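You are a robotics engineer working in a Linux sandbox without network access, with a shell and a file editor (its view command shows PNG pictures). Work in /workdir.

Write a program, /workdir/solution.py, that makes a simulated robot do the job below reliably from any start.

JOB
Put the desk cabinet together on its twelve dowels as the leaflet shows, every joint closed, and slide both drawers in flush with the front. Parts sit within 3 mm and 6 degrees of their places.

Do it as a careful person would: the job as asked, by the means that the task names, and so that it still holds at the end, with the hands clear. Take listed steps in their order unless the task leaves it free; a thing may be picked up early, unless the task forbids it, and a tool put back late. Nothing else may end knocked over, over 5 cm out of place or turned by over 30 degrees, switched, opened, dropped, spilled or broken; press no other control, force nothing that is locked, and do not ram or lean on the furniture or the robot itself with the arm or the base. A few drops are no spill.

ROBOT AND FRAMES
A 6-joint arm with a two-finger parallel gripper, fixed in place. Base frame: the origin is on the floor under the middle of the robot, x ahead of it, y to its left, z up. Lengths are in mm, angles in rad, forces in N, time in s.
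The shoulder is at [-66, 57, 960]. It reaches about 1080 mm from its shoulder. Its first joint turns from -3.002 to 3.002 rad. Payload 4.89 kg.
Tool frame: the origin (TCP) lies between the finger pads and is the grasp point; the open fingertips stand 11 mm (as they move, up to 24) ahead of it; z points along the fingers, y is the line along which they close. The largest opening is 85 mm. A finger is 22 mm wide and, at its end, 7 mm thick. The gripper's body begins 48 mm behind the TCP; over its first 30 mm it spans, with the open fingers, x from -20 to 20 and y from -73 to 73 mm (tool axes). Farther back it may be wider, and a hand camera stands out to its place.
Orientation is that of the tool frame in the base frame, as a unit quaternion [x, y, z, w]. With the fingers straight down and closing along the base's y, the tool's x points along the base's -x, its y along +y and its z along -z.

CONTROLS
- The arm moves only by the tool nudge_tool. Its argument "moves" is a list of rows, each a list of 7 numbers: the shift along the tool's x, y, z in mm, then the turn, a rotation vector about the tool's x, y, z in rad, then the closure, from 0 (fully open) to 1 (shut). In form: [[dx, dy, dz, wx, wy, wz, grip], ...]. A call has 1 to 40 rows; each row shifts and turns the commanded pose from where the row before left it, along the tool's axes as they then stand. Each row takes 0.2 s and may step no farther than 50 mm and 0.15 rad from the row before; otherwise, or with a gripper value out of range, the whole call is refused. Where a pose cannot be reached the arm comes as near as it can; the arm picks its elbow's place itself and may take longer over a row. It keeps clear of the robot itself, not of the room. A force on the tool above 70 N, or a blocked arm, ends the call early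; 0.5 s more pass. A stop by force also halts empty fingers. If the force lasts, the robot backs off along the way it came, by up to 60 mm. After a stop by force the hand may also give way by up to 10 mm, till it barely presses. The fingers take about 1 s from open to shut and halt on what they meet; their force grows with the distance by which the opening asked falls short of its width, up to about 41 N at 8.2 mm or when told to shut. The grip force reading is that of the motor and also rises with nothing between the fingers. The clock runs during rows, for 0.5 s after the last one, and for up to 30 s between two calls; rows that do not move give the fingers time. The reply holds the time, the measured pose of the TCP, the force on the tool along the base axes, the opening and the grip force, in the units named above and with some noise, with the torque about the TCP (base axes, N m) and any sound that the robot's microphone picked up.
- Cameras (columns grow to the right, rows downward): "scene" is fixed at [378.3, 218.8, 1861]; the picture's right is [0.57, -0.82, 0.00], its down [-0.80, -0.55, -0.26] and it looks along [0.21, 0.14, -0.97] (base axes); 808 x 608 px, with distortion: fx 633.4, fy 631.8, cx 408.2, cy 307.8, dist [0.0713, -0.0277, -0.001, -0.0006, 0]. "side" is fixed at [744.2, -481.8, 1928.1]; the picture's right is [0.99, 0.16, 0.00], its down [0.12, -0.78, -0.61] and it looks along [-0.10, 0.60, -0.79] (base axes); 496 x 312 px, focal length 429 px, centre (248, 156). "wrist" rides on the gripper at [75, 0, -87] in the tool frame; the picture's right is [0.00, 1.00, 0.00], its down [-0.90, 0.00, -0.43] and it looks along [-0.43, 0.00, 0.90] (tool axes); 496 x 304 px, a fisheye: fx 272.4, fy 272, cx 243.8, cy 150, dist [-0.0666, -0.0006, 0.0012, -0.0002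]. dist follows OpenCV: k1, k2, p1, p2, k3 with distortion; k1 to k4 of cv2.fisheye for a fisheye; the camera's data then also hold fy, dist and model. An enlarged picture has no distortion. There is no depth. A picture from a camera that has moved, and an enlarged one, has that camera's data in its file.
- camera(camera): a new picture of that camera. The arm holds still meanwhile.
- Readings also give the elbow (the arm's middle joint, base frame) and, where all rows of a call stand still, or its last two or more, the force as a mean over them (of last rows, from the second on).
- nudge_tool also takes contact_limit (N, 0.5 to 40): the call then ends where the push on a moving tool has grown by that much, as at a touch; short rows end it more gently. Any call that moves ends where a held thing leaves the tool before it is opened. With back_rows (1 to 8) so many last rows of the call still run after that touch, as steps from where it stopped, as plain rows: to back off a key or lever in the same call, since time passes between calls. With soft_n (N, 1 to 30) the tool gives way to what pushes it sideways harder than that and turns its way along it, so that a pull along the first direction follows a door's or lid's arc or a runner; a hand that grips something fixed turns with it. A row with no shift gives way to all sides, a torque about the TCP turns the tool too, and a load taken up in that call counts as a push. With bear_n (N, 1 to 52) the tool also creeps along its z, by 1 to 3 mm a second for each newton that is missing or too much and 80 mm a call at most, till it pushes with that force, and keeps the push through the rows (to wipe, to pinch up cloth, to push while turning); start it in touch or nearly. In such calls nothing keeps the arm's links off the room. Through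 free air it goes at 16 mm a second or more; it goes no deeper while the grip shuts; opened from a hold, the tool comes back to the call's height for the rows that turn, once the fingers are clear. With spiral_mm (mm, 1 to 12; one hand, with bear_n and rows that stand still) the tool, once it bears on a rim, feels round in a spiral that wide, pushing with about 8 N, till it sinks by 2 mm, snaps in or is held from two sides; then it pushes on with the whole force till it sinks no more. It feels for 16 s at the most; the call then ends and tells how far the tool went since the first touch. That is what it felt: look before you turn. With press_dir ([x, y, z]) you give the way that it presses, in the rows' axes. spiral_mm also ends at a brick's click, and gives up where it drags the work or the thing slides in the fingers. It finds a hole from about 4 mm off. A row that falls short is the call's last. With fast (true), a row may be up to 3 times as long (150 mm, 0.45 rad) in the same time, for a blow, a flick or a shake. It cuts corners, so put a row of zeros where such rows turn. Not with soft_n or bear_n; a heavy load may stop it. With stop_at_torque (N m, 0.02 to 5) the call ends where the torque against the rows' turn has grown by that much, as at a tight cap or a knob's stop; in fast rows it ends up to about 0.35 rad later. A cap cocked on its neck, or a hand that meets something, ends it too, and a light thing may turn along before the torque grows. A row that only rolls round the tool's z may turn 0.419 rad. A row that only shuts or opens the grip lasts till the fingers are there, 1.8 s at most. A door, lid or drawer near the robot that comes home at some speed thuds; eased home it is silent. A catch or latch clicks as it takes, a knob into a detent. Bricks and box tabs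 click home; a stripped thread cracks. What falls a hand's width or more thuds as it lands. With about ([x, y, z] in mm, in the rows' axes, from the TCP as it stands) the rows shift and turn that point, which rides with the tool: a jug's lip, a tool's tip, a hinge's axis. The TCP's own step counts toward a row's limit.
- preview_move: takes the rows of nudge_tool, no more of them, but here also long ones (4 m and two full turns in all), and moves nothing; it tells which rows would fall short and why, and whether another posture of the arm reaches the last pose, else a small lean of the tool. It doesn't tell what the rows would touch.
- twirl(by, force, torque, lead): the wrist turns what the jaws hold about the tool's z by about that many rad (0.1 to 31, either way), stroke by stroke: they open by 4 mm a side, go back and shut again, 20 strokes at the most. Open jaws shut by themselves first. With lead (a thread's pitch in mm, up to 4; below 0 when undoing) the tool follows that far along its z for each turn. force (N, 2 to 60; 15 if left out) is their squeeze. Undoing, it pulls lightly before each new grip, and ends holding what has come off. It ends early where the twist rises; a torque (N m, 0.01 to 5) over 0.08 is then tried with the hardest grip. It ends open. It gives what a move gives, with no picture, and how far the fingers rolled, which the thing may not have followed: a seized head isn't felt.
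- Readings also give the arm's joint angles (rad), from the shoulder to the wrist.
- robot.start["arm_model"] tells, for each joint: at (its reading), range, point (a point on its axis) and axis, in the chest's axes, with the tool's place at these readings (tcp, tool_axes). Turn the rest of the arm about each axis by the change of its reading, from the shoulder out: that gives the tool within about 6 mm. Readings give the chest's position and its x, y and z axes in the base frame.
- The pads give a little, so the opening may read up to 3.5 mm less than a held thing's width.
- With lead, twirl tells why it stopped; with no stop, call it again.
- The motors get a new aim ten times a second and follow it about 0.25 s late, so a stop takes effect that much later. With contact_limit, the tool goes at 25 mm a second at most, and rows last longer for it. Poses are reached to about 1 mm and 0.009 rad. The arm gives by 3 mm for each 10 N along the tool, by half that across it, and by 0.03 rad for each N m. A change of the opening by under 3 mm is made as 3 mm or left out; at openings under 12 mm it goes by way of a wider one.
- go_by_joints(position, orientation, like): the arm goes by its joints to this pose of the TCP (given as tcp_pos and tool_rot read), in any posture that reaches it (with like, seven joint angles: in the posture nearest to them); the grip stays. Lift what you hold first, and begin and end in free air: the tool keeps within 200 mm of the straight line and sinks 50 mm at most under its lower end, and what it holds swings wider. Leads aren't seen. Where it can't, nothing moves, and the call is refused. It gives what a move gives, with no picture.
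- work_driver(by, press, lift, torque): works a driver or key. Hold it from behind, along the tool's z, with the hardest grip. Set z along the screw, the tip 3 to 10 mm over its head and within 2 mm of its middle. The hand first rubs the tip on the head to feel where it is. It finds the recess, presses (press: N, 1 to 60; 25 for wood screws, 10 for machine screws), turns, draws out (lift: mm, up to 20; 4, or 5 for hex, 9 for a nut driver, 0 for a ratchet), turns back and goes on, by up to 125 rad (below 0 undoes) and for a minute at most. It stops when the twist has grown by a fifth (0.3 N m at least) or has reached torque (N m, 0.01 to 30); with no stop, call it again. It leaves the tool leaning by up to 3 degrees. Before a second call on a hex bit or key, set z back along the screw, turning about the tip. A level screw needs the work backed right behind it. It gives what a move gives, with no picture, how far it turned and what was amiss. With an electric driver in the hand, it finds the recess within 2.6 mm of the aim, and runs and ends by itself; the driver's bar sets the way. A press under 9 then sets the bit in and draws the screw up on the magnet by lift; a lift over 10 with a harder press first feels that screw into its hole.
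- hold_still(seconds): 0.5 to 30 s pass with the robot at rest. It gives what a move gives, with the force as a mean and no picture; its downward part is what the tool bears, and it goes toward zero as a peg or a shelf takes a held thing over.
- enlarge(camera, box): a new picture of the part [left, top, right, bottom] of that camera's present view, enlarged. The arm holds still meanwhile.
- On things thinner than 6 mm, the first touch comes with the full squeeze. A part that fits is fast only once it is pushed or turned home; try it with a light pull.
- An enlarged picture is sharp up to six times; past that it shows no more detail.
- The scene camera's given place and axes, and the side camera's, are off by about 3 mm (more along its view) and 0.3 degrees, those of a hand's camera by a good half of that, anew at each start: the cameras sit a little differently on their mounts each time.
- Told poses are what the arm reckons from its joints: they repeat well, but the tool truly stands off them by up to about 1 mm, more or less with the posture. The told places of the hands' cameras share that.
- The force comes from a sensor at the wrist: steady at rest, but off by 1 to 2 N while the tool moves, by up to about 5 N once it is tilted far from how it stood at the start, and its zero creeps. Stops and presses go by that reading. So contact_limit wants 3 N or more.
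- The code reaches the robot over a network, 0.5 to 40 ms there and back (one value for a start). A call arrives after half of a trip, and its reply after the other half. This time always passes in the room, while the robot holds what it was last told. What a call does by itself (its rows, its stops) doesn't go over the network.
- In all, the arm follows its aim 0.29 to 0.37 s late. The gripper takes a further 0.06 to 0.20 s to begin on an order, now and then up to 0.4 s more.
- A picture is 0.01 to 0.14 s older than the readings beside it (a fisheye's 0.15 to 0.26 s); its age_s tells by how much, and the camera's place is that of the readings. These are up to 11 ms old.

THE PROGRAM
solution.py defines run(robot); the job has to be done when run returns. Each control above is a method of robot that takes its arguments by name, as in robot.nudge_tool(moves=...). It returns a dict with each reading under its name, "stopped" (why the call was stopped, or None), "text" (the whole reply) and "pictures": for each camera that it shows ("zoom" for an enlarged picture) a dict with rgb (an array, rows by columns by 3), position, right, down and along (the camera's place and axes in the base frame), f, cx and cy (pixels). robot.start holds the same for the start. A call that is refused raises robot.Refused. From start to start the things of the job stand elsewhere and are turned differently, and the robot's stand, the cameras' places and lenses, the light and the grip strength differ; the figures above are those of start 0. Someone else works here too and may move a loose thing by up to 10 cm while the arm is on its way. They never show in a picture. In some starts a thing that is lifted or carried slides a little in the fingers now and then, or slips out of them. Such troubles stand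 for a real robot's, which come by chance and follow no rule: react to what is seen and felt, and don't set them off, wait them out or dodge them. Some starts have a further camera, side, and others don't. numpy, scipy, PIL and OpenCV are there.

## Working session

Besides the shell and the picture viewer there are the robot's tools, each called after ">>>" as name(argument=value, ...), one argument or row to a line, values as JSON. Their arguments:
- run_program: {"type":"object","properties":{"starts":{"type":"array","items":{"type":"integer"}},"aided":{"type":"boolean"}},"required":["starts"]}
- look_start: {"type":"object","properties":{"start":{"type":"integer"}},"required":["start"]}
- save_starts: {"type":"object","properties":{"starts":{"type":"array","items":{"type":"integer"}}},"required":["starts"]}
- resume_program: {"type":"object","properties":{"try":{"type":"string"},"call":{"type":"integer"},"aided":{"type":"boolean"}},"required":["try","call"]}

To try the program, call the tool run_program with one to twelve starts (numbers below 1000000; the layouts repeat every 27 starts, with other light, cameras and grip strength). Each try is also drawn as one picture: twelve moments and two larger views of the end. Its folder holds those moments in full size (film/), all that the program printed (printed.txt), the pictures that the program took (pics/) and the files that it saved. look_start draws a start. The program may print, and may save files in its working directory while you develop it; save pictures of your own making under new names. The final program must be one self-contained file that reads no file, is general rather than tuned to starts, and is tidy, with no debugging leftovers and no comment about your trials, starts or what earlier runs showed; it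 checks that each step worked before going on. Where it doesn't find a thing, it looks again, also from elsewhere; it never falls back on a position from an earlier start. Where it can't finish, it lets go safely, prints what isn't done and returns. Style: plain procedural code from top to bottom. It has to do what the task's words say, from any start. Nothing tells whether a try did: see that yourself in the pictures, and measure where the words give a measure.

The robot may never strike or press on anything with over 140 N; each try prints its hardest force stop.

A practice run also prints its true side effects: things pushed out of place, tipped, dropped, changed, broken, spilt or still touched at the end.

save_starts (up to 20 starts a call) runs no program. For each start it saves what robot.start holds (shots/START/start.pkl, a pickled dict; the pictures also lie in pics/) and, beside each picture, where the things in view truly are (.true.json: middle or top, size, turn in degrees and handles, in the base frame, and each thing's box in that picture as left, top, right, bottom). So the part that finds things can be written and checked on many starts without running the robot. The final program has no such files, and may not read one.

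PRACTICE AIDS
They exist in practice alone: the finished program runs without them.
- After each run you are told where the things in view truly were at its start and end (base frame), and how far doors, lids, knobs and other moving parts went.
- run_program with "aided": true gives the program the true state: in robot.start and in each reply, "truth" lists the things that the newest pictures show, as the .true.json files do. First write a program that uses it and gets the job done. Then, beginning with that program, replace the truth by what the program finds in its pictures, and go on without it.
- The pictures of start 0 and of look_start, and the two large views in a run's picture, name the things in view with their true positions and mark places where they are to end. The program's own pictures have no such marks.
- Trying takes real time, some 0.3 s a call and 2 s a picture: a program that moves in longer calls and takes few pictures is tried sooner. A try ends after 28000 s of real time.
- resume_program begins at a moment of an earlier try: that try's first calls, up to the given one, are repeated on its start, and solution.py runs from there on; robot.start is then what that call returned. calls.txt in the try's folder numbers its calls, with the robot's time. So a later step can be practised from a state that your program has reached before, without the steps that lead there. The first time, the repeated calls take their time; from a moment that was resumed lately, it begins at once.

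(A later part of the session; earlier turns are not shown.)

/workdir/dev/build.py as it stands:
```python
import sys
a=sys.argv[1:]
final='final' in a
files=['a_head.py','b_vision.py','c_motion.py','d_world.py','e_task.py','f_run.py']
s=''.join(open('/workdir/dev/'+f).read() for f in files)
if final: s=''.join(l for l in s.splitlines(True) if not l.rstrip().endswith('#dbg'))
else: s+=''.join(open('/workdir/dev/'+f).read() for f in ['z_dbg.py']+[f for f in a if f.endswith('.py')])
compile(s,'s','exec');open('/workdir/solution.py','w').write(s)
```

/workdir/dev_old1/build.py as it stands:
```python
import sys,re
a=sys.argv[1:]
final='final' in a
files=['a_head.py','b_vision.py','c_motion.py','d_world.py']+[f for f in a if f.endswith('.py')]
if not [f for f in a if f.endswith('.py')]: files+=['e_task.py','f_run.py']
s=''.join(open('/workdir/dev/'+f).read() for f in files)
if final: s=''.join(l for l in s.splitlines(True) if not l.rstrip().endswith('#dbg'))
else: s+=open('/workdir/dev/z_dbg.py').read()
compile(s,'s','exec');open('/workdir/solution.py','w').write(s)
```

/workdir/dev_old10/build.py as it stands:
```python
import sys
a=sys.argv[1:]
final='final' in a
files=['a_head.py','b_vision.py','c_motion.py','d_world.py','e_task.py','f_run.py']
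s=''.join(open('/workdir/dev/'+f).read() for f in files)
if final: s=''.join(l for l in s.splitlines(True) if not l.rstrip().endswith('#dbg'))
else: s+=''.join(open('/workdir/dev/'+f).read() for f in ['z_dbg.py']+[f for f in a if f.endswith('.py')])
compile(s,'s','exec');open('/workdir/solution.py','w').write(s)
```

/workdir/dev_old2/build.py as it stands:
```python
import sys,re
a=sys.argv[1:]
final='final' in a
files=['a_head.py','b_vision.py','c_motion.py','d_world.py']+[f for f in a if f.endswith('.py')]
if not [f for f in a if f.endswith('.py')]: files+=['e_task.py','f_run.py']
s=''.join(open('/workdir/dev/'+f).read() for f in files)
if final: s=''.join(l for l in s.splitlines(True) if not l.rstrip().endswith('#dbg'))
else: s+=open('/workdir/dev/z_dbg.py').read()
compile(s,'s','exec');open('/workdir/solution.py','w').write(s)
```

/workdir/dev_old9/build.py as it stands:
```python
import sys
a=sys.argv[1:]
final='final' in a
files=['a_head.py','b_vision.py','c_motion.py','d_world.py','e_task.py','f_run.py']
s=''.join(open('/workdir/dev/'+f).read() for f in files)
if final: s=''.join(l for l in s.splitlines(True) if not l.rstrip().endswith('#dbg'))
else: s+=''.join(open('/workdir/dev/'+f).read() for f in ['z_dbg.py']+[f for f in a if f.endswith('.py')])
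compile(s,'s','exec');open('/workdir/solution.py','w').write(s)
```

>>> run_program(
  starts=[55,58,62,86,88,90,92,93,94,117],
)

```text
start 55: the program ran to its end; ended at 1043 s after 628 calls; force stops 0; side effects: none; picture: runs/040_start55/film.png
truly, at the start (base frame, mm): cabinet base middle [730.0, 465.0, 750.0], turned -43.0 degrees; beech dowel middle [389.0, 541.0, 762.0], turned -46.0 degrees; beech dowel middle [417.0, 512.0, 762.0], turned -46.0 degrees; beech dowel middle [445.0, 483.0, 762.0], turned -46.0 degrees; beech dowel middle [473.0, 454.0, 762.0], turned -46.0 degrees; beech dowel middle [418.0, 568.0, 762.0], turned -46.0 degrees; beech dowel middle [446.0, 540.0, 762.0], turned -46.0 degrees; beech dowel middle [474.0, 511.0, 762.0], turned -46.0 degrees; beech dowel middle [501.0, 482.0, 762.0], turned -46.0 degrees; beech dowel middle [447.0, 596.0, 762.0], turned -46.0 degrees; beech dowel middle [475.0, 567.0, 762.0], turned -46.0 degrees; beech dowel middle [502.0, 539.0, 762.0], turned -46.0 degrees; beech dowel middle [530.0, 510.0, 762.0], turned -46.0 degrees; cabinet upright middle [686.0, 213.0, 770.0], turned -149.0 degrees; cabinet upright middle [820.0, 155.0, 770.0], turned -51.0 degrees; cabinet upright middle [706.0, 303.0, 770.0], turned -138.0 degrees
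truly, at the end (base frame, mm): cabinet base middle [730.0, 465.0, 750.0], turned -43.0 degrees; cabinet upright middle [729.0, 465.0, 791.0], turned -43.0 degrees; cabinet upright middle [809.0, 392.0, 791.0], turned -43.0 degrees; cabinet upright middle [650.0, 538.0, 791.0], turned -42.0 degrees; thin back panel middle [728.0, 544.0, 786.0], turned -43.0 degrees; yellow drawer middle [677.0, 488.0, 790.0], turned -42.0 degrees; thin back panel middle [808.0, 471.0, 786.0], turned -43.0 degrees; teal drawer middle [756.0, 415.0, 790.0], turned -42.0 degrees; cabinet top middle [729.0, 465.0, 843.0], turned 137.0 degrees
[623] upper dowel: the dowel 1 did not go in
[1043] The cabinet is together and both drawers are in.

start 58: the program ran to its end; ended at 1013 s after 578 calls; force stops 0; side effects: none; picture: runs/040_start58/film.png
truly, at the start (base frame, mm): cabinet base middle [688.0, 461.0, 750.0], turned -63.0 degrees; beech dowel middle [279.0, 587.0, 762.0], turned -53.0 degrees; beech dowel middle [302.0, 555.0, 762.0], turned -53.0 degrees; beech dowel middle [326.0, 523.0, 762.0], turned -53.0 degrees; beech dowel middle [350.0, 491.0, 762.0], turned -53.0 degrees; beech dowel middle [311.0, 611.0, 762.0], turned -53.0 degrees; beech dowel middle [335.0, 579.0, 762.0], turned -53.0 degrees; beech dowel middle [358.0, 546.0, 762.0], turned -53.0 degrees; beech dowel middle [382.0, 514.0, 762.0], turned -53.0 degrees; beech dowel middle [343.0, 635.0, 762.0], turned -53.0 degrees; beech dowel middle [367.0, 602.0, 762.0], turned -53.0 degrees; beech dowel middle [390.0, 570.0, 762.0], turned -53.0 degrees; beech dowel middle [414.0, 538.0, 762.0], turned -53.0 degrees; cabinet upright middle [700.0, 112.0, 770.0], turned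 65.0 degrees; cabinet upright middle [992.0, 178.0, 770.0], turned -133.0 degrees; cabinet upright middle [670.0, 279.0, 770.0], turned 54.0 degrees
truly, at the end (base frame, mm): cabinet base middle [687.0, 461.0, 750.0], turned -63.0 degrees; beech dowel middle [773.0, 383.0, 764.0], turned -96.0 degrees; beech dowel middle [652.0, 443.0, 764.0], turned -96.0 degrees; beech dowel middle [602.0, 538.0, 764.0], turned -63.0 degrees; beech dowel middle [723.0, 479.0, 817.0], turned -97.0 degrees; beech dowel middle [602.0, 538.0, 817.0], turned -63.0 degrees; beech dowel middle [702.0, 346.0, 764.0], turned -96.0 degrees; beech dowel middle [773.0, 383.0, 817.0], turned -95.0 degrees; cabinet upright middle [687.0, 461.0, 791.0], turned 117.0 degrees; cabinet upright middle [737.0, 364.0, 791.0], turned -63.0 degrees; cabinet upright middle [638.0, 556.0, 791.0], turned 117.0 degrees; thin back panel middle [713.0, 535.0, 786.0], turned 117.0 degrees; yellow drawer middle [647.0, 501.0, 790.0], turned -63.0 degrees; thin back panel middle [760.0, 437.0, 786.0], turned 117.0 degrees; teal drawer middle [696.0, 405.0, 790.0], turned -63.0 degrees; cabinet top middle [687.0, 460.0, 843.0], turned 117.0 degrees
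[1013] The cabinet is together and both drawers are in.

start 62: the program ran to its end; ended at 962 s after 503 calls; force stops 0; side effects: none; picture: runs/040_start62/film.png
truly, at the start (base frame, mm): cabinet base middle [627.0, 264.0, 750.0], turned 38.0 degrees; beech dowel middle [355.0, 476.0, 762.0], turned -70.0 degrees; beech dowel middle [369.0, 438.0, 762.0], turned -70.0 degrees; beech dowel middle [383.0, 401.0, 762.0], turned -70.0 degrees; beech dowel middle [397.0, 363.0, 762.0], turned -70.0 degrees; beech dowel middle [393.0, 490.0, 762.0], turned -70.0 degrees; beech dowel middle [407.0, 452.0, 762.0], turned -70.0 degrees; beech dowel middle [421.0, 415.0, 762.0], turned -70.0 degrees; beech dowel middle [435.0, 377.0, 762.0], turned -70.0 degrees; beech dowel middle [430.0, 504.0, 762.0], turned -70.0 degrees; beech dowel middle [444.0, 466.0, 762.0], turned -70.0 degrees; beech dowel middle [458.0, 429.0, 762.0], turned -70.0 degrees; beech dowel middle [472.0, 391.0, 762.0], turned -70.0 degrees; cabinet upright middle [810.0, 361.0, 770.0], turned 21.0 degrees; cabinet upright middle [747.0, 141.0, 770.0], turned 48.0 degrees; cabinet upright middle [921.0, 101.0, 770.0], turned -42.0 degrees
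truly, at the end (base frame, mm): cabinet base middle [627.0, 264.0, 750.0], turned 38.0 degrees; cabinet upright middle [541.0, 198.0, 791.0], turned -142.0 degrees; cabinet upright middle [626.0, 264.0, 791.0], turned 36.0 degrees; cabinet upright middle [713.0, 330.0, 791.0], turned -142.0 degrees; thin back panel middle [549.0, 276.0, 786.0], turned 38.0 degrees; yellow drawer middle [595.0, 216.0, 790.0], turned 37.0 degrees; thin back panel middle [635.0, 342.0, 786.0], turned 38.0 degrees; teal drawer middle [681.0, 281.0, 790.0], turned 38.0 degrees; cabinet top middle [627.0, 264.0, 843.0], turned -143.0 degrees
[785] drawer: the teal drawer is not where it was seen
[962] The cabinet is together and both drawers are in.

start 86: the program ran to its end; ended at 1018 s after 553 calls; force stops 0; side effects: none; picture: runs/040_start86/film.png
truly, at the start (base frame, mm): cabinet base middle [744.0, 427.0, 750.0], turned 135.0 degrees; beech dowel middle [413.0, 524.0, 762.0], turned -47.0 degrees; beech dowel middle [440.0, 495.0, 762.0], turned -47.0 degrees; beech dowel middle [467.0, 466.0, 762.0], turned -47.0 degrees; beech dowel middle [494.0, 436.0, 762.0], turned -47.0 degrees; beech dowel middle [442.0, 552.0, 762.0], turned -47.0 degrees; beech dowel middle [470.0, 522.0, 762.0], turned -47.0 degrees; beech dowel middle [497.0, 493.0, 762.0], turned -47.0 degrees; beech dowel middle [524.0, 463.0, 762.0], turned -47.0 degrees; beech dowel middle [472.0, 579.0, 762.0], turned -47.0 degrees; beech dowel middle [499.0, 549.0, 762.0], turned -47.0 degrees; beech dowel middle [526.0, 520.0, 762.0], turned -47.0 degrees; beech dowel middle [553.0, 490.0, 762.0], turned -47.0 degrees; cabinet upright middle [931.0, -66.0, 770.0], turned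 -126.0 degrees; cabinet upright middle [834.0, 236.0, 770.0], turned 126.0 degrees; cabinet upright middle [831.0, 132.0, 770.0], turned -40.0 degrees
truly, at the end (base frame, mm): cabinet base middle [643.0, 337.0, 750.0], turned 136.0 degrees; cabinet upright middle [566.0, 412.0, 791.0], turned -44.0 degrees; cabinet upright middle [720.0, 261.0, 791.0], turned 136.0 degrees; cabinet upright middle [643.0, 336.0, 791.0], turned -44.0 degrees; thin back panel middle [643.0, 258.0, 786.0], turned -44.0 degrees; yellow drawer middle [696.0, 313.0, 790.0], turned 136.0 degrees; thin back panel middle [565.0, 333.0, 786.0], turned -44.0 degrees; teal drawer middle [618.0, 388.0, 790.0], turned 136.0 degrees; cabinet top middle [643.0, 336.0, 843.0], turned 136.0 degrees
[1018] The cabinet is together and both drawers are in.

start 88: the program ran to its end; ended at 936 s after 531 calls; force stops 0; side effects: none; picture: runs/040_start88/film.png
truly, at the start (base frame, mm): cabinet base middle [783.0, 402.0, 750.0], turned -33.0 degrees; beech dowel middle [445.0, 519.0, 762.0], turned -41.0 degrees; beech dowel middle [475.0, 493.0, 762.0], turned -41.0 degrees; beech dowel middle [506.0, 466.0, 762.0], turned -41.0 degrees; beech dowel middle [536.0, 440.0, 762.0], turned -41.0 degrees; beech dowel middle [471.0, 549.0, 762.0], turned -41.0 degrees; beech dowel middle [502.0, 523.0, 762.0], turned -41.0 degrees; beech dowel middle [532.0, 497.0, 762.0], turned -41.0 degrees; beech dowel middle [562.0, 471.0, 762.0], turned -41.0 degrees; beech dowel middle [498.0, 579.0, 762.0], turned -41.0 degrees; beech dowel middle [528.0, 553.0, 762.0], turned -41.0 degrees; beech dowel middle [558.0, 527.0, 762.0], turned -41.0 degrees; beech dowel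 middle [588.0, 501.0, 762.0], turned -41.0 degrees; cabinet upright middle [603.0, 366.0, 770.0], turned 10.0 degrees; cabinet upright middle [972.0, -79.0, 770.0], turned 51.0 degrees; cabinet upright middle [814.0, 146.0, 770.0], turned -83.0 degrees
truly, at the end (base frame, mm): cabinet base middle [783.0, 402.0, 750.0], turned -33.0 degrees; cabinet upright middle [783.0, 402.0, 791.0], turned -33.0 degrees; cabinet upright middle [874.0, 343.0, 791.0], turned 148.0 degrees; cabinet upright middle [692.0, 460.0, 791.0], turned -33.0 degrees; thin back panel middle [767.0, 477.0, 786.0], turned -33.0 degrees; yellow drawer middle [727.0, 415.0, 790.0], turned -33.0 degrees; thin back panel middle [858.0, 419.0, 786.0], turned -32.0 degrees; teal drawer middle [818.0, 357.0, 790.0], turned -33.0 degrees; cabinet top middle [783.0, 402.0, 843.0], turned -33.0 degrees
[805] drawer: the teal drawer is not where it was seen
[936] The cabinet is together and both drawers are in.

start 90: the program ran to its end; ended at 1153 s after 622 calls; force stops 0; side effects: none; picture: runs/040_start90/film.png
truly, at the start (base frame, mm): cabinet base middle [648.0, 381.0, 750.0], turned 107.0 degrees; beech dowel middle [440.0, 621.0, 762.0], turned -39.0 degrees; beech dowel middle [471.0, 596.0, 762.0], turned -39.0 degrees; beech dowel middle [502.0, 571.0, 762.0], turned -39.0 degrees; beech dowel middle [533.0, 546.0, 762.0], turned -39.0 degrees; beech dowel middle [465.0, 653.0, 762.0], turned -39.0 degrees; beech dowel middle [496.0, 628.0, 762.0], turned -39.0 degrees; beech dowel middle [527.0, 603.0, 762.0], turned -39.0 degrees; beech dowel middle [558.0, 577.0, 762.0], turned -39.0 degrees; beech dowel middle [490.0, 684.0, 762.0], turned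 -39.0 degrees; beech dowel middle [521.0, 659.0, 762.0], turned -39.0 degrees; beech dowel middle [552.0, 634.0, 762.0], turned -39.0 degrees; beech dowel middle [584.0, 609.0, 762.0], turned -39.0 degrees; cabinet upright middle [753.0, 246.0, 770.0], turned -52.0 degrees; cabinet upright middle [769.0, 195.0, 770.0], turned -48.0 degrees; cabinet upright middle [904.0, 456.0, 770.0], turned 101.0 degrees
truly, at the end (base frame, mm): cabinet base middle [632.0, 367.0, 750.0], turned 118.0 degrees; cabinet upright middle [682.0, 271.0, 791.0], turned -62.0 degrees; cabinet upright middle [632.0, 366.0, 791.0], turned -63.0 degrees; cabinet upright middle [581.0, 461.0, 791.0], turned 118.0 degrees; thin back panel middle [607.0, 292.0, 786.0], turned 118.0 degrees; yellow drawer middle [674.0, 327.0, 790.0], turned 118.0 degrees; thin back panel middle [558.0, 388.0, 786.0], turned 118.0 degrees; teal drawer middle [623.0, 422.0, 790.0], turned 117.0 degrees; cabinet top middle [631.0, 366.0, 843.0], turned -62.0 degrees
[1152] The cabinet is together and both drawers are in.

start 92: the program ran to its end; ended at 964 s after 520 calls; force stops 0; side effects: none; picture: runs/040_start92/film.png
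truly, at the start (base frame, mm): cabinet base middle [641.0, 354.0, 750.0], turned 64.0 degrees; beech dowel middle [316.0, 454.0, 762.0], turned -31.0 degrees; beech dowel middle [351.0, 434.0, 762.0], turned -31.0 degrees; beech dowel middle [385.0, 414.0, 762.0], turned -31.0 degrees; beech dowel middle [419.0, 393.0, 762.0], turned -31.0 degrees; beech dowel middle [336.0, 489.0, 762.0], turned -31.0 degrees; beech dowel middle [371.0, 468.0, 762.0], turned -31.0 degrees; beech dowel middle [405.0, 448.0, 762.0], turned -31.0 degrees; beech dowel middle [440.0, 428.0, 762.0], turned -31.0 degrees; beech dowel middle [357.0, 523.0, 762.0], turned -31.0 degrees; beech dowel middle [391.0, 503.0, 762.0], turned -31.0 degrees; beech dowel middle [426.0, 482.0, 762.0], turned -31.0 degrees; beech dowel middle [460.0, 462.0, 762.0], turned -31.0 degrees; cabinet upright middle [704.0, 145.0, 770.0], turned 3.0 degrees; cabinet upright middle [761.0, 51.0, 770.0], turned -45.0 degrees; cabinet upright middle [837.0, -81.0, 770.0], turned 74.0 degrees
truly, at the end (base frame, mm): cabinet base middle [640.0, 354.0, 750.0], turned 64.0 degrees; cabinet upright middle [640.0, 354.0, 791.0], turned -117.0 degrees; cabinet upright middle [592.0, 258.0, 791.0], turned -116.0 degrees; cabinet upright middle [687.0, 452.0, 791.0], turned 64.0 degrees; thin back panel middle [566.0, 331.0, 786.0], turned 64.0 degrees; yellow drawer middle [633.0, 297.0, 790.0], turned 63.0 degrees; thin back panel middle [615.0, 427.0, 786.0], turned 64.0 degrees; teal drawer middle [681.0, 394.0, 790.0], turned 64.0 degrees; cabinet top middle [640.0, 355.0, 843.0], turned -116.0 degrees; dowel block middle [388.0, 458.0, 749.0], turned -31.0 degrees
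[964] The cabinet is together and both drawers are in.

start 93: the program ran to its end; ended at 1092 s after 620 calls; force stops 0; side effects: none; picture: runs/040_start93/film.png
truly, at the start (base frame, mm): cabinet base middle [746.0, 231.0, 750.0], turned 55.0 degrees; beech dowel middle [445.0, 389.0, 762.0], turned -44.0 degrees; beech dowel middle [474.0, 362.0, 762.0], turned -44.0 degrees; beech dowel middle [503.0, 334.0, 762.0], turned -44.0 degrees; beech dowel middle [532.0, 306.0, 762.0], turned -44.0 degrees; beech dowel middle [473.0, 418.0, 762.0], turned -44.0 degrees; beech dowel middle [502.0, 391.0, 762.0], turned -44.0 degrees; beech dowel middle [530.0, 363.0, 762.0], turned -44.0 degrees; beech dowel middle [559.0, 335.0, 762.0], turned -44.0 degrees; beech dowel middle [501.0, 447.0, 762.0], turned -44.0 degrees; beech dowel middle [529.0, 419.0, 762.0], turned -44.0 degrees; beech dowel middle [558.0, 392.0, 762.0], turned -44.0 degrees; beech dowel middle [587.0, 364.0, 762.0], turned -44.0 degrees; cabinet upright middle [795.0, 65.0, 770.0], turned -8.0 degrees; cabinet upright middle [859.0, -3.0, 770.0], turned -41.0 degrees; cabinet upright middle [903.0, -56.0, 770.0], turned -26.0 degrees
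truly, at the end (base frame, mm): cabinet base middle [733.0, 231.0, 750.0], turned 50.0 degrees; cabinet upright middle [733.0, 232.0, 791.0], turned -132.0 degrees; cabinet upright middle [664.0, 148.0, 791.0], turned -130.0 degrees; cabinet upright middle [804.0, 314.0, 791.0], turned -131.0 degrees; thin back panel middle [655.0, 227.0, 786.0], turned 50.0 degrees; yellow drawer middle [712.0, 178.0, 790.0], turned 49.0 degrees; thin back panel middle [728.0, 308.0, 786.0], turned -130.0 degrees; teal drawer middle [783.0, 260.0, 790.0], turned 50.0 degrees; cabinet top middle [733.0, 231.0, 843.0], turned 49.0 degrees
[94] lower dowel: the dowel 11 slipped in the fingers
[222] lower dowel: the dowel 8 slipped in the fingers
[774] top: the top slipped in the fingers
[1092] The cabinet is together and both drawers are in.

start 94: the program ran to its end; ended at 1094 s after 639 calls; force stops 0; side effects: none; picture: runs/040_start94/film.png
truly, at the start (base frame, mm): cabinet base middle [783.0, 275.0, 750.0], turned -49.0 degrees; beech dowel middle [437.0, 345.0, 762.0], turned -38.0 degrees; beech dowel middle [468.0, 321.0, 762.0], turned -38.0 degrees; beech dowel middle [499.0, 296.0, 762.0], turned -38.0 degrees; beech dowel middle [531.0, 271.0, 762.0], turned -38.0 degrees; beech dowel middle [461.0, 377.0, 762.0], turned -38.0 degrees; beech dowel middle [493.0, 352.0, 762.0], turned -38.0 degrees; beech dowel middle [524.0, 327.0, 762.0], turned -38.0 degrees; beech dowel middle [556.0, 302.0, 762.0], turned -38.0 degrees; beech dowel middle [486.0, 408.0, 762.0], turned -38.0 degrees; beech dowel middle [518.0, 383.0, 762.0], turned -38.0 degrees; beech dowel middle [549.0, 359.0, 762.0], turned -38.0 degrees; beech dowel middle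 [580.0, 334.0, 762.0], turned -38.0 degrees; cabinet upright middle [683.0, 137.0, 770.0], turned -112.0 degrees; cabinet upright middle [773.0, 60.0, 770.0], turned -46.0 degrees; cabinet upright middle [949.0, -23.0, 770.0], turned -60.0 degrees
truly, at the end (base frame, mm): cabinet base middle [783.0, 275.0, 750.0], turned -49.0 degrees; cabinet upright middle [783.0, 275.0, 791.0], turned -49.0 degrees; cabinet upright middle [712.0, 357.0, 791.0], turned -49.0 degrees; cabinet upright middle [854.0, 193.0, 791.0], turned -49.0 degrees; thin back panel middle [789.0, 352.0, 786.0], turned -49.0 degrees; yellow drawer middle [733.0, 304.0, 790.0], turned -49.0 degrees; thin back panel middle [860.0, 271.0, 786.0], turned 131.0 degrees; teal drawer middle [805.0, 222.0, 790.0], turned -48.0 degrees; cabinet top middle [783.0, 275.0, 843.0], turned 131.0 degrees
[1094] The cabinet is together and both drawers are in.

start 117: the program ran to its end; ended at 1156 s after 633 calls; force stops 0; side effects: none; picture: runs/040_start117/film.png
truly, at the start (base frame, mm): cabinet base middle [648.0, 381.0, 750.0], turned 107.0 degrees; beech dowel middle [440.0, 621.0, 762.0], turned -39.0 degrees; beech dowel middle [471.0, 596.0, 762.0], turned -39.0 degrees; beech dowel middle [502.0, 571.0, 762.0], turned -39.0 degrees; beech dowel middle [533.0, 546.0, 762.0], turned -39.0 degrees; beech dowel middle [465.0, 653.0, 762.0], turned -39.0 degrees; beech dowel middle [496.0, 628.0, 762.0], turned -39.0 degrees; beech dowel middle [527.0, 603.0, 762.0], turned -39.0 degrees; beech dowel middle [558.0, 577.0, 762.0], turned -39.0 degrees; beech dowel middle [490.0, 684.0, 762.0], turned -39.0 degrees; beech dowel middle [521.0, 659.0, 762.0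], turned -39.0 degrees; beech dowel middle [552.0, 634.0, 762.0], turned -39.0 degrees; beech dowel middle [584.0, 609.0, 762.0], turned -39.0 degrees; cabinet upright middle [753.0, 246.0, 770.0], turned -52.0 degrees; cabinet upright middle [769.0, 195.0, 770.0], turned -48.0 degrees; cabinet upright middle [904.0, 456.0, 770.0], turned 101.0 degrees
truly, at the end (base frame, mm): cabinet base middle [633.0, 367.0, 750.0], turned 118.0 degrees; cabinet upright middle [684.0, 272.0, 791.0], turned -61.0 degrees; cabinet upright middle [633.0, 366.0, 791.0], turned -62.0 degrees; cabinet upright middle [581.0, 462.0, 791.0], turned 118.0 degrees; thin back panel middle [611.0, 293.0, 786.0], turned -61.0 degrees; yellow drawer middle [675.0, 328.0, 790.0], turned 118.0 degrees; thin back panel middle [561.0, 390.0, 786.0], turned 118.0 degrees; teal drawer middle [624.0, 424.0, 790.0], turned 118.0 degrees; cabinet top middle [633.0, 367.0, 843.0], turned -62.0 degrees
[1156] The cabinet is together and both drawers are in.
```

```bash
cd /workdir && cat dev/endchk.py && python3 dev/endchk.py <<'E'
55 730 465 -43 729 465 809 392 650 538 728 544 677 488 808 471 756 415 729 465
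58 687 461 -63 687 461 737 364 638 556 713 535 647 501 760 437 696 405 687 460
62 627 264 38 541 198 626 264 713 330 549 276 595 216 635 342 681 281 627 264
86 643 337 136 566 412 720 261 643 336 643 258 696 313 565 333 618 388 643 336
88 783 402 -33 783 402 874 343 692 460 767 477 727 415 858 419 818 357 783 402
90 632 367 118 682 271 632 366 581 461 607 292 674 327 558 388 623 422 631 366
92 640 354 64 640 354 592 258 687 452 566 331 633 297 615 427 681 394 640 355
93 733 231 50 733 232 664 148 804 314 655 227 712 178 728 308 783 260 733 231
94 783 275 -49 783 275 712 357 854 193 789 352 733 304 860 271 805 222 783 275
117 633 367 118 684 272 633 366 581 462 611 293 675 328 561 390 624 424 633 367
E
python3 dev/flush.py runs/040_*
```

```text
"""lines: start  base x y yaw | 3 uprights x y | panel x y | yellow x y | panel x y | teal x y | top x y"""
import sys,numpy as np
for l in sys.stdin:
    v=list(map(float,l.split())); s=int(v[0]); b=np.array(v[1:3]); a=np.radians(v[3]); P=np.array(v[4:]).reshape(-1,2)
    R=lambda a: np.array([[np.cos(a),-np.sin(a)],[np.sin(a),np.cos(a)]])
    Q=(P-b)@R(a)
    want=np.array([[np.round(q[0]/108)*108,0] for q in Q[:3]]+[[np.sign(Q[3][0])*54,54.9],[-54,-18.4],[np.sign(Q[5][0])*54,54.9],[54,-18.4],[0,0]])
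    E=Q-want; n=np.linalg.norm(E,axis=1)
    print(s,"uprights %.1f panels %.1f top %.1f"%(n[:3].max(),max(n[3],n[5]),n[7]),"yellow",E[4].round(1),"teal",E[6].round(1))
55 uprights 1.2 panels 2.9 top 1.0 yellow [-0.4 -0.9] teal [-0.9 -0.4]
58 uprights 1.2 panels 1.9 top 1.0 yellow [0.2 0.9] teal [-0.  1.]
62 uprights 1.0 panels 2.6 top 0.0 yellow [-0.8  0.3] teal [-1.  -1.4]
86 uprights 1.2 panels 2.3 top 1.0 yellow [-0.8 -1.2] teal [-0.6 -0.9]
88 uprights 0.9 panels 0.8 top 0.0 yellow [-0.  -1.2] teal [-0.1 -0.3]
90 uprights 1.4 panels 2.4 top 1.4 yellow [-1.   0.1] teal [-1.2  0.5]
92 uprights 1.3 panels 1.8 top 1.0 yellow [-0.3 -0.3] teal [-0.1 -0.9]
93 uprights 1.6 panels 2.4 top 0.0 yellow [-0.1  0.4] teal [ 0.4 -1.3]
94 uprights 0.5 panels 0.7 top 0.0 yellow [-0.7 -0.3] teal [0.4 0.2]
117 uprights 1.3 panels 2.1 top 0.0 yellow [-0.2 -0.4] teal [ 0.6 -0.4]Traceback (most recent call last):
  File "/workdir/dev/flush.py", line 12, in <module>
    cs=[c for c in cases(run) if c["caller"]=="look" and c["name"]=="base"][-2:]
                   ~~~~~^^^^^
  File "<string>", line 8, in cases
IndexError: list index out of range
```

```bash
cd /workdir && grep -n -B25 -A25 "did not go in" runs/040_start55/log.txt | cut -c1-200
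```

```text
244-[585]   look base [ 0.3 -0.5 -0.1] 1 0.82
245-[585]   base alone [-0.1 -0.  -0. ] -1 0.92
246-[585]   seat upright 1 [ 0.2 -0.1 -0. ] [-0.3 -0.1 -0.5] 0.9
247-[589]   lowered 7.7 [0.1 0.3]
248-[591]        press 7.83 [1.  0.5 5.8]
249-[593]        press 5.63 [0.  0.8 9. ]
250-[595]        press 5.53 [-2.3 -0.4 10.6]
251-[598]        press 5.53 [0.7 0.6 9.7]
252-[599]        press 5.53 [-0.5  0.3 15.1]
253-[600]   in hand dowel 1 [ 0.  0. -0.] [-0.   0.2 -0. ] 0.97
254-[600]   retreat 1 1
255-[605]   in hand dowel 1 [ 0. -0. -0.] [ 0.1  0.9 -0. ] 0.98
256-[605]   look base [-0.2  0.2 -0.1] 1 0.83
257-[605]   look base [-0.2  0.2 -0.1] 1 0.83
258-[605]   base alone [-0.1 -0.  -0. ] -1 0.92
259-[605]   seat upright 1 [ 0. -0. -0.] [-0.5  0.1 -1. ] 0.9
260-[609]   lowered 7.9 [0.3 0.1]
261-[611]        press 7.87 [-0.6 -0.9  5.5]
262-[613]        press 6.07 [1.3 0.5 6.3]
263-[615]        press 5.67 [-0.1 -0.2 12. ]
264-[616]        press 5.67 [-0.2 -0.2 11.9]
265-[619]        press 5.67 [-2.  -1.2  9.7]
266-[621]        press 5.57 [-0.2  0.2 14.8]
267-[622]   in hand dowel 1 [-0.  0. -0.] [ 0.   0.1 -0. ] 0.88
268-[622]   retreat 1 1
269:[623] !!!! upper dowel: the dowel 1 did not go in
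270-[627]   in hand dowel 1 [ 0. -0. -0.] [ 0.2  0.9 -0. ] 0.99
271-[634]   check leaflet [-1.7 -0.7 -0.9] 0.98
272-[634]   check top [ 0.   0.1 -0.5] 0.9
273-[634]   check base [-0.4 -0.1  0.4] 0.81
274-[634]   check drawer 1 [-1.9  0.2 -1.5] 0.89
275-[634]   check drawer 2 [-1.3 -0.3 -3.6] 0.88
276-[634]   check dowel block [ 0.5  1.1 -0.6] 0.86
277-[634]   check rack [-0.9  0.9 -0.5] 0.93
278-[640]   in hand dowel 1 [ 0. -0. -0.] [0.3 0.5 0. ] 0.98
279-[640]   look base [ 0.2 -0.2 -0.1] 0 0.82
280-[640]   look base [ 0.2 -0.2 -0.1] 0 0.82
281-[640]   base alone [-0.2 -0.  -0. ] -1 0.92
282-[640]   seat upright 1 [ 0.2  0.  -0.1] [-0.3  0.8  0.3] 0.9
283-[644]   lowered 7.7 [0.4 0.3]
284-[646]        press 7.7 [-0.9 -0.2  4.9]
285-[648]        press 7.6 [ 0.   0.5 10. ]
286-[666]      mv {'bear_n': 10, 'spiral_mm': 3, 'press_dir': [0.01386944051382511, 0.00162413911534033, 0.9999024956424335]} p [698.6 439.4 854.9] F [ 0.3 -2.7  6.9] M [-0.14, 0.02, -0.03] w 10.0 the
287-[667]   lowered 2.0 [0.  0.4]
288-[669]        press 1.9 [1.2 0.5 8. ]
289-[671]        press 1.6 [ 0.3 -1.8 15.2]
290-[672]        press 1.5 [ 0.4 -0.7 15.4]
291-[680]   touch 14.3
292-[682]        press 14.0 [-0.9 -0.3 19. ]
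293-[684]        press 6.9 [-0.6  0.5 24.7]
294-[685]        press 0.0 [-1.3  0.6 32.4]
```

```bash
cd /workdir && grep -h "TRUE" runs/02[1-3]_*/log.txt runs/02[1-3]_*/printed.txt 2>/dev/null | grep -i panel | cut -c1-200 | head -40; cat dev/flush.py; sed -n 1,30p dev/cases.py
```

```text
[1120] !!!! TRUE thin back panel (-54 57 46 y0 t4)
[1178] !!!! TRUE thin back panel (-53 55 46 y-0 t0)
[1120] TRUE thin back panel (-54 57 46 y0 t4)
[1178] TRUE thin back panel (-53 55 46 y-0 t0)
exec(open('/workdir/dev/cases.py').read())
dbg=lambda *a:None
def edge(view,T,xs,z,kind):
    ys=np.arange(-70,-60,0.1)
    P=at(T,np.array([[(x,y,z) for y in ys] for x in xs]))
    uv=project(view,P).astype(np.float32)
    c=cv2.remap(view["img"],uv[...,0],uv[...,1],cv2.INTER_CUBIC).mean(0)
    if kind: c=c-c.mean(1,keepdims=True)
    g=np.linalg.norm(ndimage.gaussian_filter1d(c,6,axis=0,order=1,mode="nearest"),axis=1)
    return ys[np.argmax(g)]+65
for run in sys.argv[1:]:
    cs=[c for c in cases(run) if c["caller"]=="look" and c["name"]=="base"][-2:]
    for c,bay in zip(cs,BAY_X):
        view=enter(c); base=named("base")
        look(base); look_at_parts(base,[named("top")]+[upright_at(x) for x in UPRIGHT_X],view,None)
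        d=named(S["places"]["drawer",bay])
        s=d["seat"]; tl=1000*turn_of(s)
        d["seat"]=pose((s[0,3],s[1,3],21),yaw_of(s))
        look_in_seat(d,view,[1,3,0.01,0.0001,0.0001,0.01],(1,10,0,0,0,0))
        T=base["T"]; xs=bay+np.r_[-38:-16:2,16:38:2]
        _print(run,bay,"proud %.2f"%(FRONT_Y-at(d["seat"],(0,DRAWER_FRONT,0))[1]),"z %.1f"%d["seat"][2,3],"| base low %.1f  drawer low %.1f  drawer up %.1f  top up %.1f"%tuple(-edge(view,T,xs,z,k) for z,k in ((3.5,0),(21,1),(78.7,1),(99,0))),"top",named("top")["seat"][:3,3],[upright_at(x)["seat"][1:3,3] for x in UPRIGHT_X],tl)
        SHOWN.clear(); 
        big=dict(view); dbg_fit("d",view,[(DRAWER,pose_of(d))],in_the_way(d))
        u,v=project(view,at(T,(bay,-70,50)))*1.5
        DBG.setdefault("t",[]).append(cv2.resize(SHOWN[0][int(v-75):int(v+75),int(u-150):int(u+150)],None,fx=2.5,fy=2.5,interpolation=cv2.INTER_CUBIC))
t=DBG["t"][-8:]
cv2.imwrite('/workdir/pics/a.png',np.vstack([np.hstack(t[i:i+2]) for i in range(0,len(t),2)])[...,::-1])
"""Offline access to recorded pictures with the program's state."""
import glob, sys, copy
exec(compile(open('/workdir/solution.py').read(),'/workdir/solution.py','exec'))
sys.path.insert(0,'/workdir')
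from mont import mont
S["reply"]=dict(time_s=0)
def cases(run):
    f=open(glob.glob('/workdir/runs/%s*/cases.pkl'%run)[0],'rb')
    while True:
        try: yield pickle.load(f)
        except EOFError: return
def enter(c):
    global wrist_view, scene_view
    S.update(copy.deepcopy(c["state"])); S["reply"]=dict(time_s=c["t"])
    for t in S["things"]: t["shape"]=SHAPES[t["shape"]]
    rgb=cv2.imdecode(c["view"]["rgb"],1)
    view=dict(c["view"],rgb=rgb,img=np.log(rgb.astype(np.float32)+20))
    wrist_view=scene_view=lambda *a: view
    return view
SHOWN=[]
def dbg_fit(name,view,items,others=()):
    im=cv2.resize(view["rgb"],None,fx=1.5,fy=1.5,interpolation=cv2.INTER_CUBIC)
    for shape,T in items:
        p=edge_profiles(view,shape,T,others,2)
        if p:
            w,v=nearest_edge(p,offsets(p,T),1.2)
            for q,x in zip(p["uv"],v): cv2.circle(im,tuple(int(a) for a in np.round(((q+0.5)*1.5-0.5)*8)),9,(0,255,0) if x>0.4 else (255,0,0),-1,cv2.LINE_AA,3)
    cv2.putText(im,"%s t=%.0f"%(name,S["reply"]["time_s"]),(5,22),0,0.7,(255,255,0),2)
    SHOWN.append(im)
learn_arm(pickle.load(open("/workdir/shots/1/start.pkl","rb")))
```

```bash
cd /workdir && python3 dev/flush.py $(ls runs | grep ^040_) 2>&1 | cut -c1-130
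```

```text
040_start117 -54.0 proud 0.64 z 21.0 | base low -0.1  drawer low -0.1  drawer up 1.0  top up -0.4 top [-0.4  1.1 81.2] [array([-1.
040_start117 54.0 proud 1.32 z 21.0 | base low -0.1  drawer low 0.7  drawer up 1.7  top up -0.2 top [-0.5  1.2 81.2] [array([-1.3,
040_start55 -54.0 proud 1.02 z 21.0 | base low -0.2  drawer low 0.7  drawer up 1.4  top up 0.4 top [-0.5 -0.1 81.3] [array([-1.2, 
040_start55 54.0 proud 1.02 z 21.0 | base low -0.2  drawer low 0.7  drawer up 1.3  top up 0.8 top [-0.4 -0.2 81.4] [array([-1.6, 2
040_start58 -54.0 proud -0.51 z 21.0 | base low 0.0  drawer low -0.6  drawer up 0.7  top up 0.7 top [ 0.2  0.1 81.1] [array([-1.8,
040_start58 54.0 proud 0.67 z 21.0 | base low -0.2  drawer low 0.3  drawer up 1.1  top up 0.7 top [ 0.2  0.1 81.1] [array([-1.8, 2
040_start62 -54.0 proud 0.45 z 21.0 | base low -0.1  drawer low 0.2  drawer up 1.1  top up -1.0 top [-0.3  1.4 81.1] [array([ 0.7,
040_start62 54.0 proud 1.27 z 21.0 | base low -0.1  drawer low 0.8  drawer up 1.8  top up -0.1 top [-0.2  1.3 81.2] [array([ 0.4, 
040_start86 -54.0 proud 0.62 z 21.0 | base low 0.0  drawer low 0.8  drawer up 2.0  top up -1.6 top [-0.4  1.5 81.1] [array([ 1., 2
040_start86 54.0 proud 0.99 z 21.0 | base low 0.1  drawer low 0.9  drawer up 2.1  top up -0.7 top [-0.1  1.6 81. ] [array([ 0.8, 2
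040_start88 -54.0 proud 1.14 z 21.0 | base low -0.2  drawer low 0.7  drawer up 1.6  top up -0.1 top [-0.4  0.8 81.1] [array([-1.3,
040_start88 54.0 proud 0.73 z 21.0 | base low -0.1  drawer low 0.2  drawer up 1.4  top up 0.4 top [-0.3  0.7 81. ] [array([-1.3, 2
040_start90 -54.0 proud 0.64 z 21.0 | base low -0.1  drawer low 0.3  drawer up 1.5  top up -0.7 top [-1.2  1.6 81.7] [array([ 1.3,
040_start90 54.0 proud 0.76 z 21.0 | base low -0.2  drawer low 0.0  drawer up 1.6  top up -0.7 top [-1.   1.7 81.9] [array([ 1.3, 
040_start92 -54.0 proud 0.45 z 21.0 | base low -0.2  drawer low -0.1  drawer up 1.3  top up -1.3 top [-0.3  2.1 81.3] [array([ 1.6
040_start92 54.0 proud 0.62 z 21.0 | base low -0.2  drawer low 0.1  drawer up 2.0  top up -0.7 top [ 0.3  2.1 81.3] [array([ 1.2, 
040_start93 -54.0 proud 0.95 z 21.0 | base low -0.1  drawer low 0.5  drawer up 1.3  top up -0.3 top [-0.2  0.7 81.2] [array([-1.7,
040_start93 54.0 proud 1.00 z 21.0 | base low -0.1  drawer low 0.6  drawer up 1.4  top up 0.4 top [-0.1  0.7 81. ] [array([-1.8, 2
040_start94 -54.0 proud 0.42 z 21.0 | base low 0.0  drawer low 0.2  drawer up 2.0  top up 3.1 top [-0.3  0.9 80.9] [array([ 1.4, 2
040_start94 54.0 proud -2.14 z 21.0 | base low 0.1  drawer low -0.4  drawer up 1.3  top up 3.1 top [ 0.1  0.9 81. ] [array([ 1.3, 
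```

```bash
cd /workdir && grep -n "proud" runs/040_start94/log.txt | cut -c1-100; python3 dev/build.py final && wc solution.py && grep -n -i "dbg\|truth\|open(\|pickle\|trial\|start [0-9]" solution.py; sed -n 1,200p solution.py
```

```text
421:[938]   proud 36.08
430:[947]   proud 6.39
439:[955]   proud 1.05
448:[963]   proud 1.23
457:[971]   proud 0.36
499:[1050]   proud 36.93
509:[1060]   proud 4.65
519:[1069]   proud -3.73
535:[1082]   proud 0.5
547:[1085]   proud 0.41
557:[1088]   proud -0.55
  2278  14833 110699 solution.py
"""Puts the desk cabinet together in the leaflet's order and slides both drawers in.

Every part is found by fitting the edges of its shape to pictures: the scene camera tells roughly where it is,
the wrist camera tells exactly, also how it sits in the fingers. Lengths are in mm, poses are 4 x 4 matrices.
"""
import functools
import itertools
import math

import cv2
import numpy as np
from scipy import ndimage, optimize
from scipy.spatial.transform import Rotation

# ---------------------------------------------------------------- the parts' shapes
# A shape's origin is the middle of its foot. The cabinet's x runs from left to right, its y from front to back.
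# boxes have edges and a body, bulk only a body; rods are (end, end, radius), rings (middle, axis, radius).
# A ring that shows only as an outline also has the slopes of the two faces that meet in it, in degrees from its axis.
# holds are (place of the fingertips, closing axis, width, cost); pinches are the same for a thing that lies on its -y side,
# told by the pads' lowest corner. nudges are turns that the closing fingers can give a thing, flips those that leave it the same.
# rests are the ways in which a part can come to rest (shift, turn), from the proper one to the least handy.
# tips are turns that spill what has fallen into it.

X, Y, UP = (1, 0, 0), (0, 1, 0), (0, 0, 1)
BASE_TOP, UPRIGHT_HEIGHT, PANEL_HEIGHT, DOWEL_LENGTH, TOP_THICKNESS = 21.0, 60.0, 67.5, 32.0, 18.0
UPRIGHT_X, HOLE_Y, BAY_X, GROOVE_Y, FRONT_Y = (-108.0, 0.0, 108.0), (-40.0, 40.0), (-54.0, 54.0), 54.9, -65.0
BASE_HOLE_DEPTH, UPRIGHT_HOLE_DEPTH, GROOVE_DEPTH, RACK_DEPTH = 13.0, 20.0, 8.6, 15.6
DRAWER_FRONT, DRAWER_BACK, KNOB_END = -57.5, 57.8, -79.5
QUARTER, STANDING = math.pi / 2, (0, 0, 0, 0, 0, 0)


def loop(points):
    return [(points[i - 1], points[i]) for i in range(len(points))]


def frame(x0, x1, y0, y1, z):
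    return loop([(x0, y0, z), (x1, y0, z), (x1, y1, z), (x0, y1, z)])


BASE = dict(boxes=[((-117, -65, 3.5), (117, 65, BASE_TOP))],
            rings=[((x, y, BASE_TOP), UP, 5.1) for x in UPRIGHT_X for y in HOLE_Y],
            lines=frame(-99, -9, 52.7, 57.1, BASE_TOP) + frame(9, 99, 52.7, 57.1, BASE_TOP), period=2 * math.pi)
UPRIGHT = dict(boxes=[((-65, -9, 0), (65, 9, UPRIGHT_HEIGHT))],
               rings=[((x, 0, z), (0, 0, up), 5.2) for x in HOLE_Y for z, up in ((0, -1), (UPRIGHT_HEIGHT, 1))], pitch=3.0, period=math.pi,
               holds=[((x, 0, 35), Y, 18, abs(x) / 60) for x in (0, -22, 22, -44, 44)],
               pinches=[((x, y, 30), UP, UPRIGHT_HEIGHT, 1 + abs(x + 5) / 50 + (y + 8.5) / 6) for x in (10, -5, -20, -35) for y in (-8.5, -1)],
               nudges=[(a, 0, 0) for a in (-0.22, 0.22, -0.44, 0.44)], flips=[X, Y],
               rests=[STANDING, (-30, 0, 65, 0, QUARTER, 0), (0, 30, 9, QUARTER, 0, 0)])
PANEL = dict(boxes=[((-44.3, -2.05, 0), (44.3, 2.05, PANEL_HEIGHT))], pitch=2.5, period=math.pi,
             holds=[((x, 0, z), Y, 4.1, abs(x) / 40 + (z - 45) / 30) for x in (0, -14, 14, -28, 28) for z in (45, 53)],
             pinches=[((x, -2.05, 33.75), UP, PANEL_HEIGHT, 1 + abs(x + 5) / 40) for x in (8, -5, -18, -30)], flips=[X, Y],
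             rests=[STANDING, (-33.75, 0, 44.3, 0, QUARTER, 0), (0, 33.75, 2.05, QUARTER, 0, 0)])
PANEL_CORNERS = dict(lines=[((x, -1.4, z), (x, 1.4, z)) for x in (-44.3, 44.3) for z in (0, PANEL_HEIGHT)], pitch=0.35)
HELD_PANEL = dict(members=[(dict(PANEL, pitch=12.0), np.eye(4)), (PANEL_CORNERS, np.eye(4))])    # seen edge-on, its corners tell most
TOP = dict(boxes=[((-117, -65, 0), (117, 65, TOP_THICKNESS)), ((-69.5, 10.2, 18), (69.5, 21.8, 43.3)), ((-69.5, -21.8, 18), (69.5, -10.2, 43.3))],
           period=math.pi, holds=[((x, 0, z), Y, 43.6, (x / 18) ** 2 / 2 + (z - 22) / 30) for x in (0, -10, 10, -22, 22) for z in (22, 26, 30)],
           nudges=[(0, 0, a) for a in (-0.3, 0.3, -0.6, 0.6)], rests=[STANDING], tips=[(0, -0.9, 0), (0, 0.9, 0)])
DRAWER = dict(boxes=[((-44, DRAWER_FRONT, 0), (44, -45.6, 57.7))],
              bulk=[((-44.2, -45.6, 0), (-38.2, DRAWER_BACK, 49.4)), ((38.2, -45.6, 0), (44.2, DRAWER_BACK, 49.4)),
                    ((-44.2, 51.8, 0), (44.2, DRAWER_BACK, 49.4)), ((-44.2, -45.6, 0), (44.2, DRAWER_BACK, 5)),
                    ((-6, -79, 23), (6, -57, 35))],
              lines=frame(-44.2, 44.2, -45.6, DRAWER_BACK, 49.4) + frame(-38.2, 38.2, -45.6, 51.8, 49.4)
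              + frame(-44.2, 44.2, -45.6, DRAWER_BACK, 0) + [((x, DRAWER_BACK, 0), (x, DRAWER_BACK, 49.4)) for x in (-44.2, 44.2)],
              rods=[((0, -67, 28.9), (0, -77, 28.9), 8.95)],
              rings=[((0, -77.3, 28.9), (0, -1, 0), 8.95, 0, 45), ((0, -66.5, 28.9), (0, 1, 0), 8.95, 0, 45)], pitch=3.0, period=2 * math.pi,
              holds=[((0, -51.5, z), Y, 12, (z - 44) / 20) for z in (44, 47)] + [((0, 54.8, 30), Y, 6, 0.8)]
              + [((x, y, z), X, 6, abs(y + 9) / 40 + (z - 23) / 20) for x in (-41.2, 41.2) for y in (-24, -9, 2, 12, 24) for z in (29, 39)],
              rests=[STANDING, (-25, 0, 44.2, 0, QUARTER, 0), (25, 0, 44.2, 0, -QUARTER, 0), (0, -25, DRAWER_BACK, -QUARTER, 0, 0)],
              tips=[(0, -2.05, 0), (0, 2.05, 0), (-2.05, 0, 0), (2.05, 0, 0)])
KNOB = dict(DRAWER, holds=[((0, y, 20), X, 18, 0) for y in (-76, -80)])
DOWEL = dict(bulk=[((-3.4, -3.4, 1), (3.4, 3.4, 31))], rods=[((0, 0, 1.6), (0, 0, 30.4), 5.0)],
             rings=[((0, 0, 16 + up * z), (0, 0, up), *ring) for z, *ring in ((16, 3.4), (16, 3.4, 45, 90), (14.4, 5.0, 0, 45)) for up in (-1, 1)],
             period=math.pi,
             holds=[((0, 0, z), (math.cos(k * math.pi / 8), math.sin(k * math.pi / 8), 0), 10, (z - 17) / 20) for k in range(8) for z in (17, 21)],
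             pinches=[((0, -5, z), X, 10, 1 + (z - 22) / 20) for z in (22, 24.5, 27, 29)] + [((x, -5, 16), UP, 32, 2) for x in (-3, 3)], flips=[Y],
             rests=[STANDING, (0, 16, 5, QUARTER, 0, 0)])
HELD_DOWEL = dict(DOWEL, rings=DOWEL["rings"][2:])    # between the fingers, only its outline shows
HOLDER = dict(boxes=[((-80, -60, 0), (80, 60, 17.5))], period=math.pi)
HOLDER_SEATS = [(x, y, 6.0) for y in (-40, 0, 40) for x in (-60, -20, 20, 60)]
RACK = dict(boxes=[((-30, -45, 0), (30, 45, 21.8))], lines=[((-30, y, 21.8), (30, y, 21.8)) for y in (-27.6, -22.4, 22.4, 27.6)],
            pitch=3.0, period=math.pi,
            holds=[((0, y, 11), X, 60, 0) for y in (-39, 39)] + [((0, 0, 5), X, 60, 0)], rests=[STANDING])
RACK_SEATS, RACK_PLAY = [(0, -25, 6.2), (0, 25, 6.2)], 0.1
LEAFLET = dict(lines=loop([(-211, 130, 230), (-211, 0, 4), (211, 0, 4), (211, 130, 230)])[1:],
               bulk=[((-210, 1 + 13 * k, 0), (210, 250, 23 * (k + 1))) for k in range(12)], pitch=8.0, period=2 * math.pi)

EDGE_CONTRAST = 0.02
DESK_HEIGHT = 740.0    # the usual height; it only seeds the first fit, the desk itself is measured
# ---------------------------------------------------------------- poses

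def pose(p=(0, 0, 0), yaw=0.0, R=None):
    T = np.eye(4)
    T[:3, :3] = Rotation.from_rotvec([0, 0, yaw]).as_matrix() if R is None else R
    T[:3, 3] = p
    return T


def step(v):
    """The pose of a shift v[:3] and a rotation vector v[3:]."""
    return pose(v[:3], R=Rotation.from_rotvec(np.array(v[3:], float)).as_matrix())


def shift(x=0.0, y=0.0, z=0.0):
    return pose((x, y, z))


def inv(T):
    return np.linalg.inv(T)


def at(T, P):
    return np.asarray(P, float) @ T[:3, :3].T + T[:3, 3]


def about(point, turn):
    return pose(point) @ step([0, 0, 0, *turn]) @ inv(pose(point))


def dot(a, b):
    return (a * b).sum(-1)


def yaw_of(T):
    return math.atan2(T[1, 0], T[0, 0])


def turn_of(T):
    return Rotation.from_matrix(T[:3, :3]).as_rotvec()


def tilt_of(T):
    return math.acos(min(1.0, max(-1.0, T[2, 2])))


def wrap(a, period=2 * math.pi):
    return (a + period / 2) % period - period / 2


def unit(v):
    v = np.asarray(v, float)
    return v / np.maximum(np.linalg.norm(v, axis=-1, keepdims=True), 1e-9)


# ---------------------------------------------------------------- fitting a shape's edges to pictures

def project(view, P):
    Q = at(inv(view["T"]), P)
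    q = Q[..., :2] / np.maximum(Q[..., 2:], 1e-3)
    if "bend" in view:
        r2 = np.minimum((q ** 2).sum(-1, keepdims=True), 1.2)
        q = q * (1 + view["bend"][0] * r2 + view["bend"][1] * r2 ** 2)
    return q * view["f"] + view["c"]


def as_view(picture, mount=np.eye(4), hand=()):
    R = Rotation.from_matrix(np.stack([picture["right"], picture["down"], picture["along"]], 1)).as_matrix()
    view = dict(T=pose(picture["position"], R=R) @ mount, f=np.array([picture["f"], picture.get("fy", picture["f"])]),
                c=np.array([picture["cx"], picture["cy"]]), img=np.log(picture["rgb"].astype(np.float32) + 20), hand=list(hand))
    if picture.get("model") == "radial":
        view["bend"] = picture["dist"][:2]
    return view


def segment(a, b, pitch):
    a, b = np.array(a, float), np.array(b, float)
    n = max(1, int(round(np.linalg.norm(b - a) / pitch - 0.3)))
    return a + np.outer((np.arange(n) + 0.5) / n, b - a), np.tile(unit(b - a), (n, 1))


def box_edges(box):
    edges = []
    for axis in range(3):
        for i in (0, 1):
            for j in (0, 1):
                a = np.zeros(3)
                a[(axis + 1) % 3], a[(axis + 2) % 3] = box[i][(axis + 1) % 3], box[j][(axis + 2) % 3]
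                b = a.copy()
                a[axis], b[axis] = box[0][axis], box[1][axis]
                edges.append((a, b))
    return edges


def joined(members):
    """One shape made of several, given as (shape, its pose in the whole)."""
    return dict(members=list(members), period=2 * math.pi)


def outline(shape, eye):
    """Points on a shape's edges and the edges' directions, for an eye given in the shape's frame."""
    if "members" in shape:
        found = [(outline(member, at(inv(T), eye)), T) for member, T in shape["members"]]
        return np.concatenate([at(T, P) for (P, _), T in found]), np.concatenate([D @ T[:3, :3].T for (_, D), T in found])
    pitch = shape.get("pitch", 4.0)
    lines = list(shape.get("lines", []))
    rings = list(shape.get("rings", []))
    for box in shape.get("boxes", []):
        lines += box_edges(box)
    found = []
    for a, b, radius in shape.get("rods", []):
        a, b = np.array(a, float), np.array(b, float)
```

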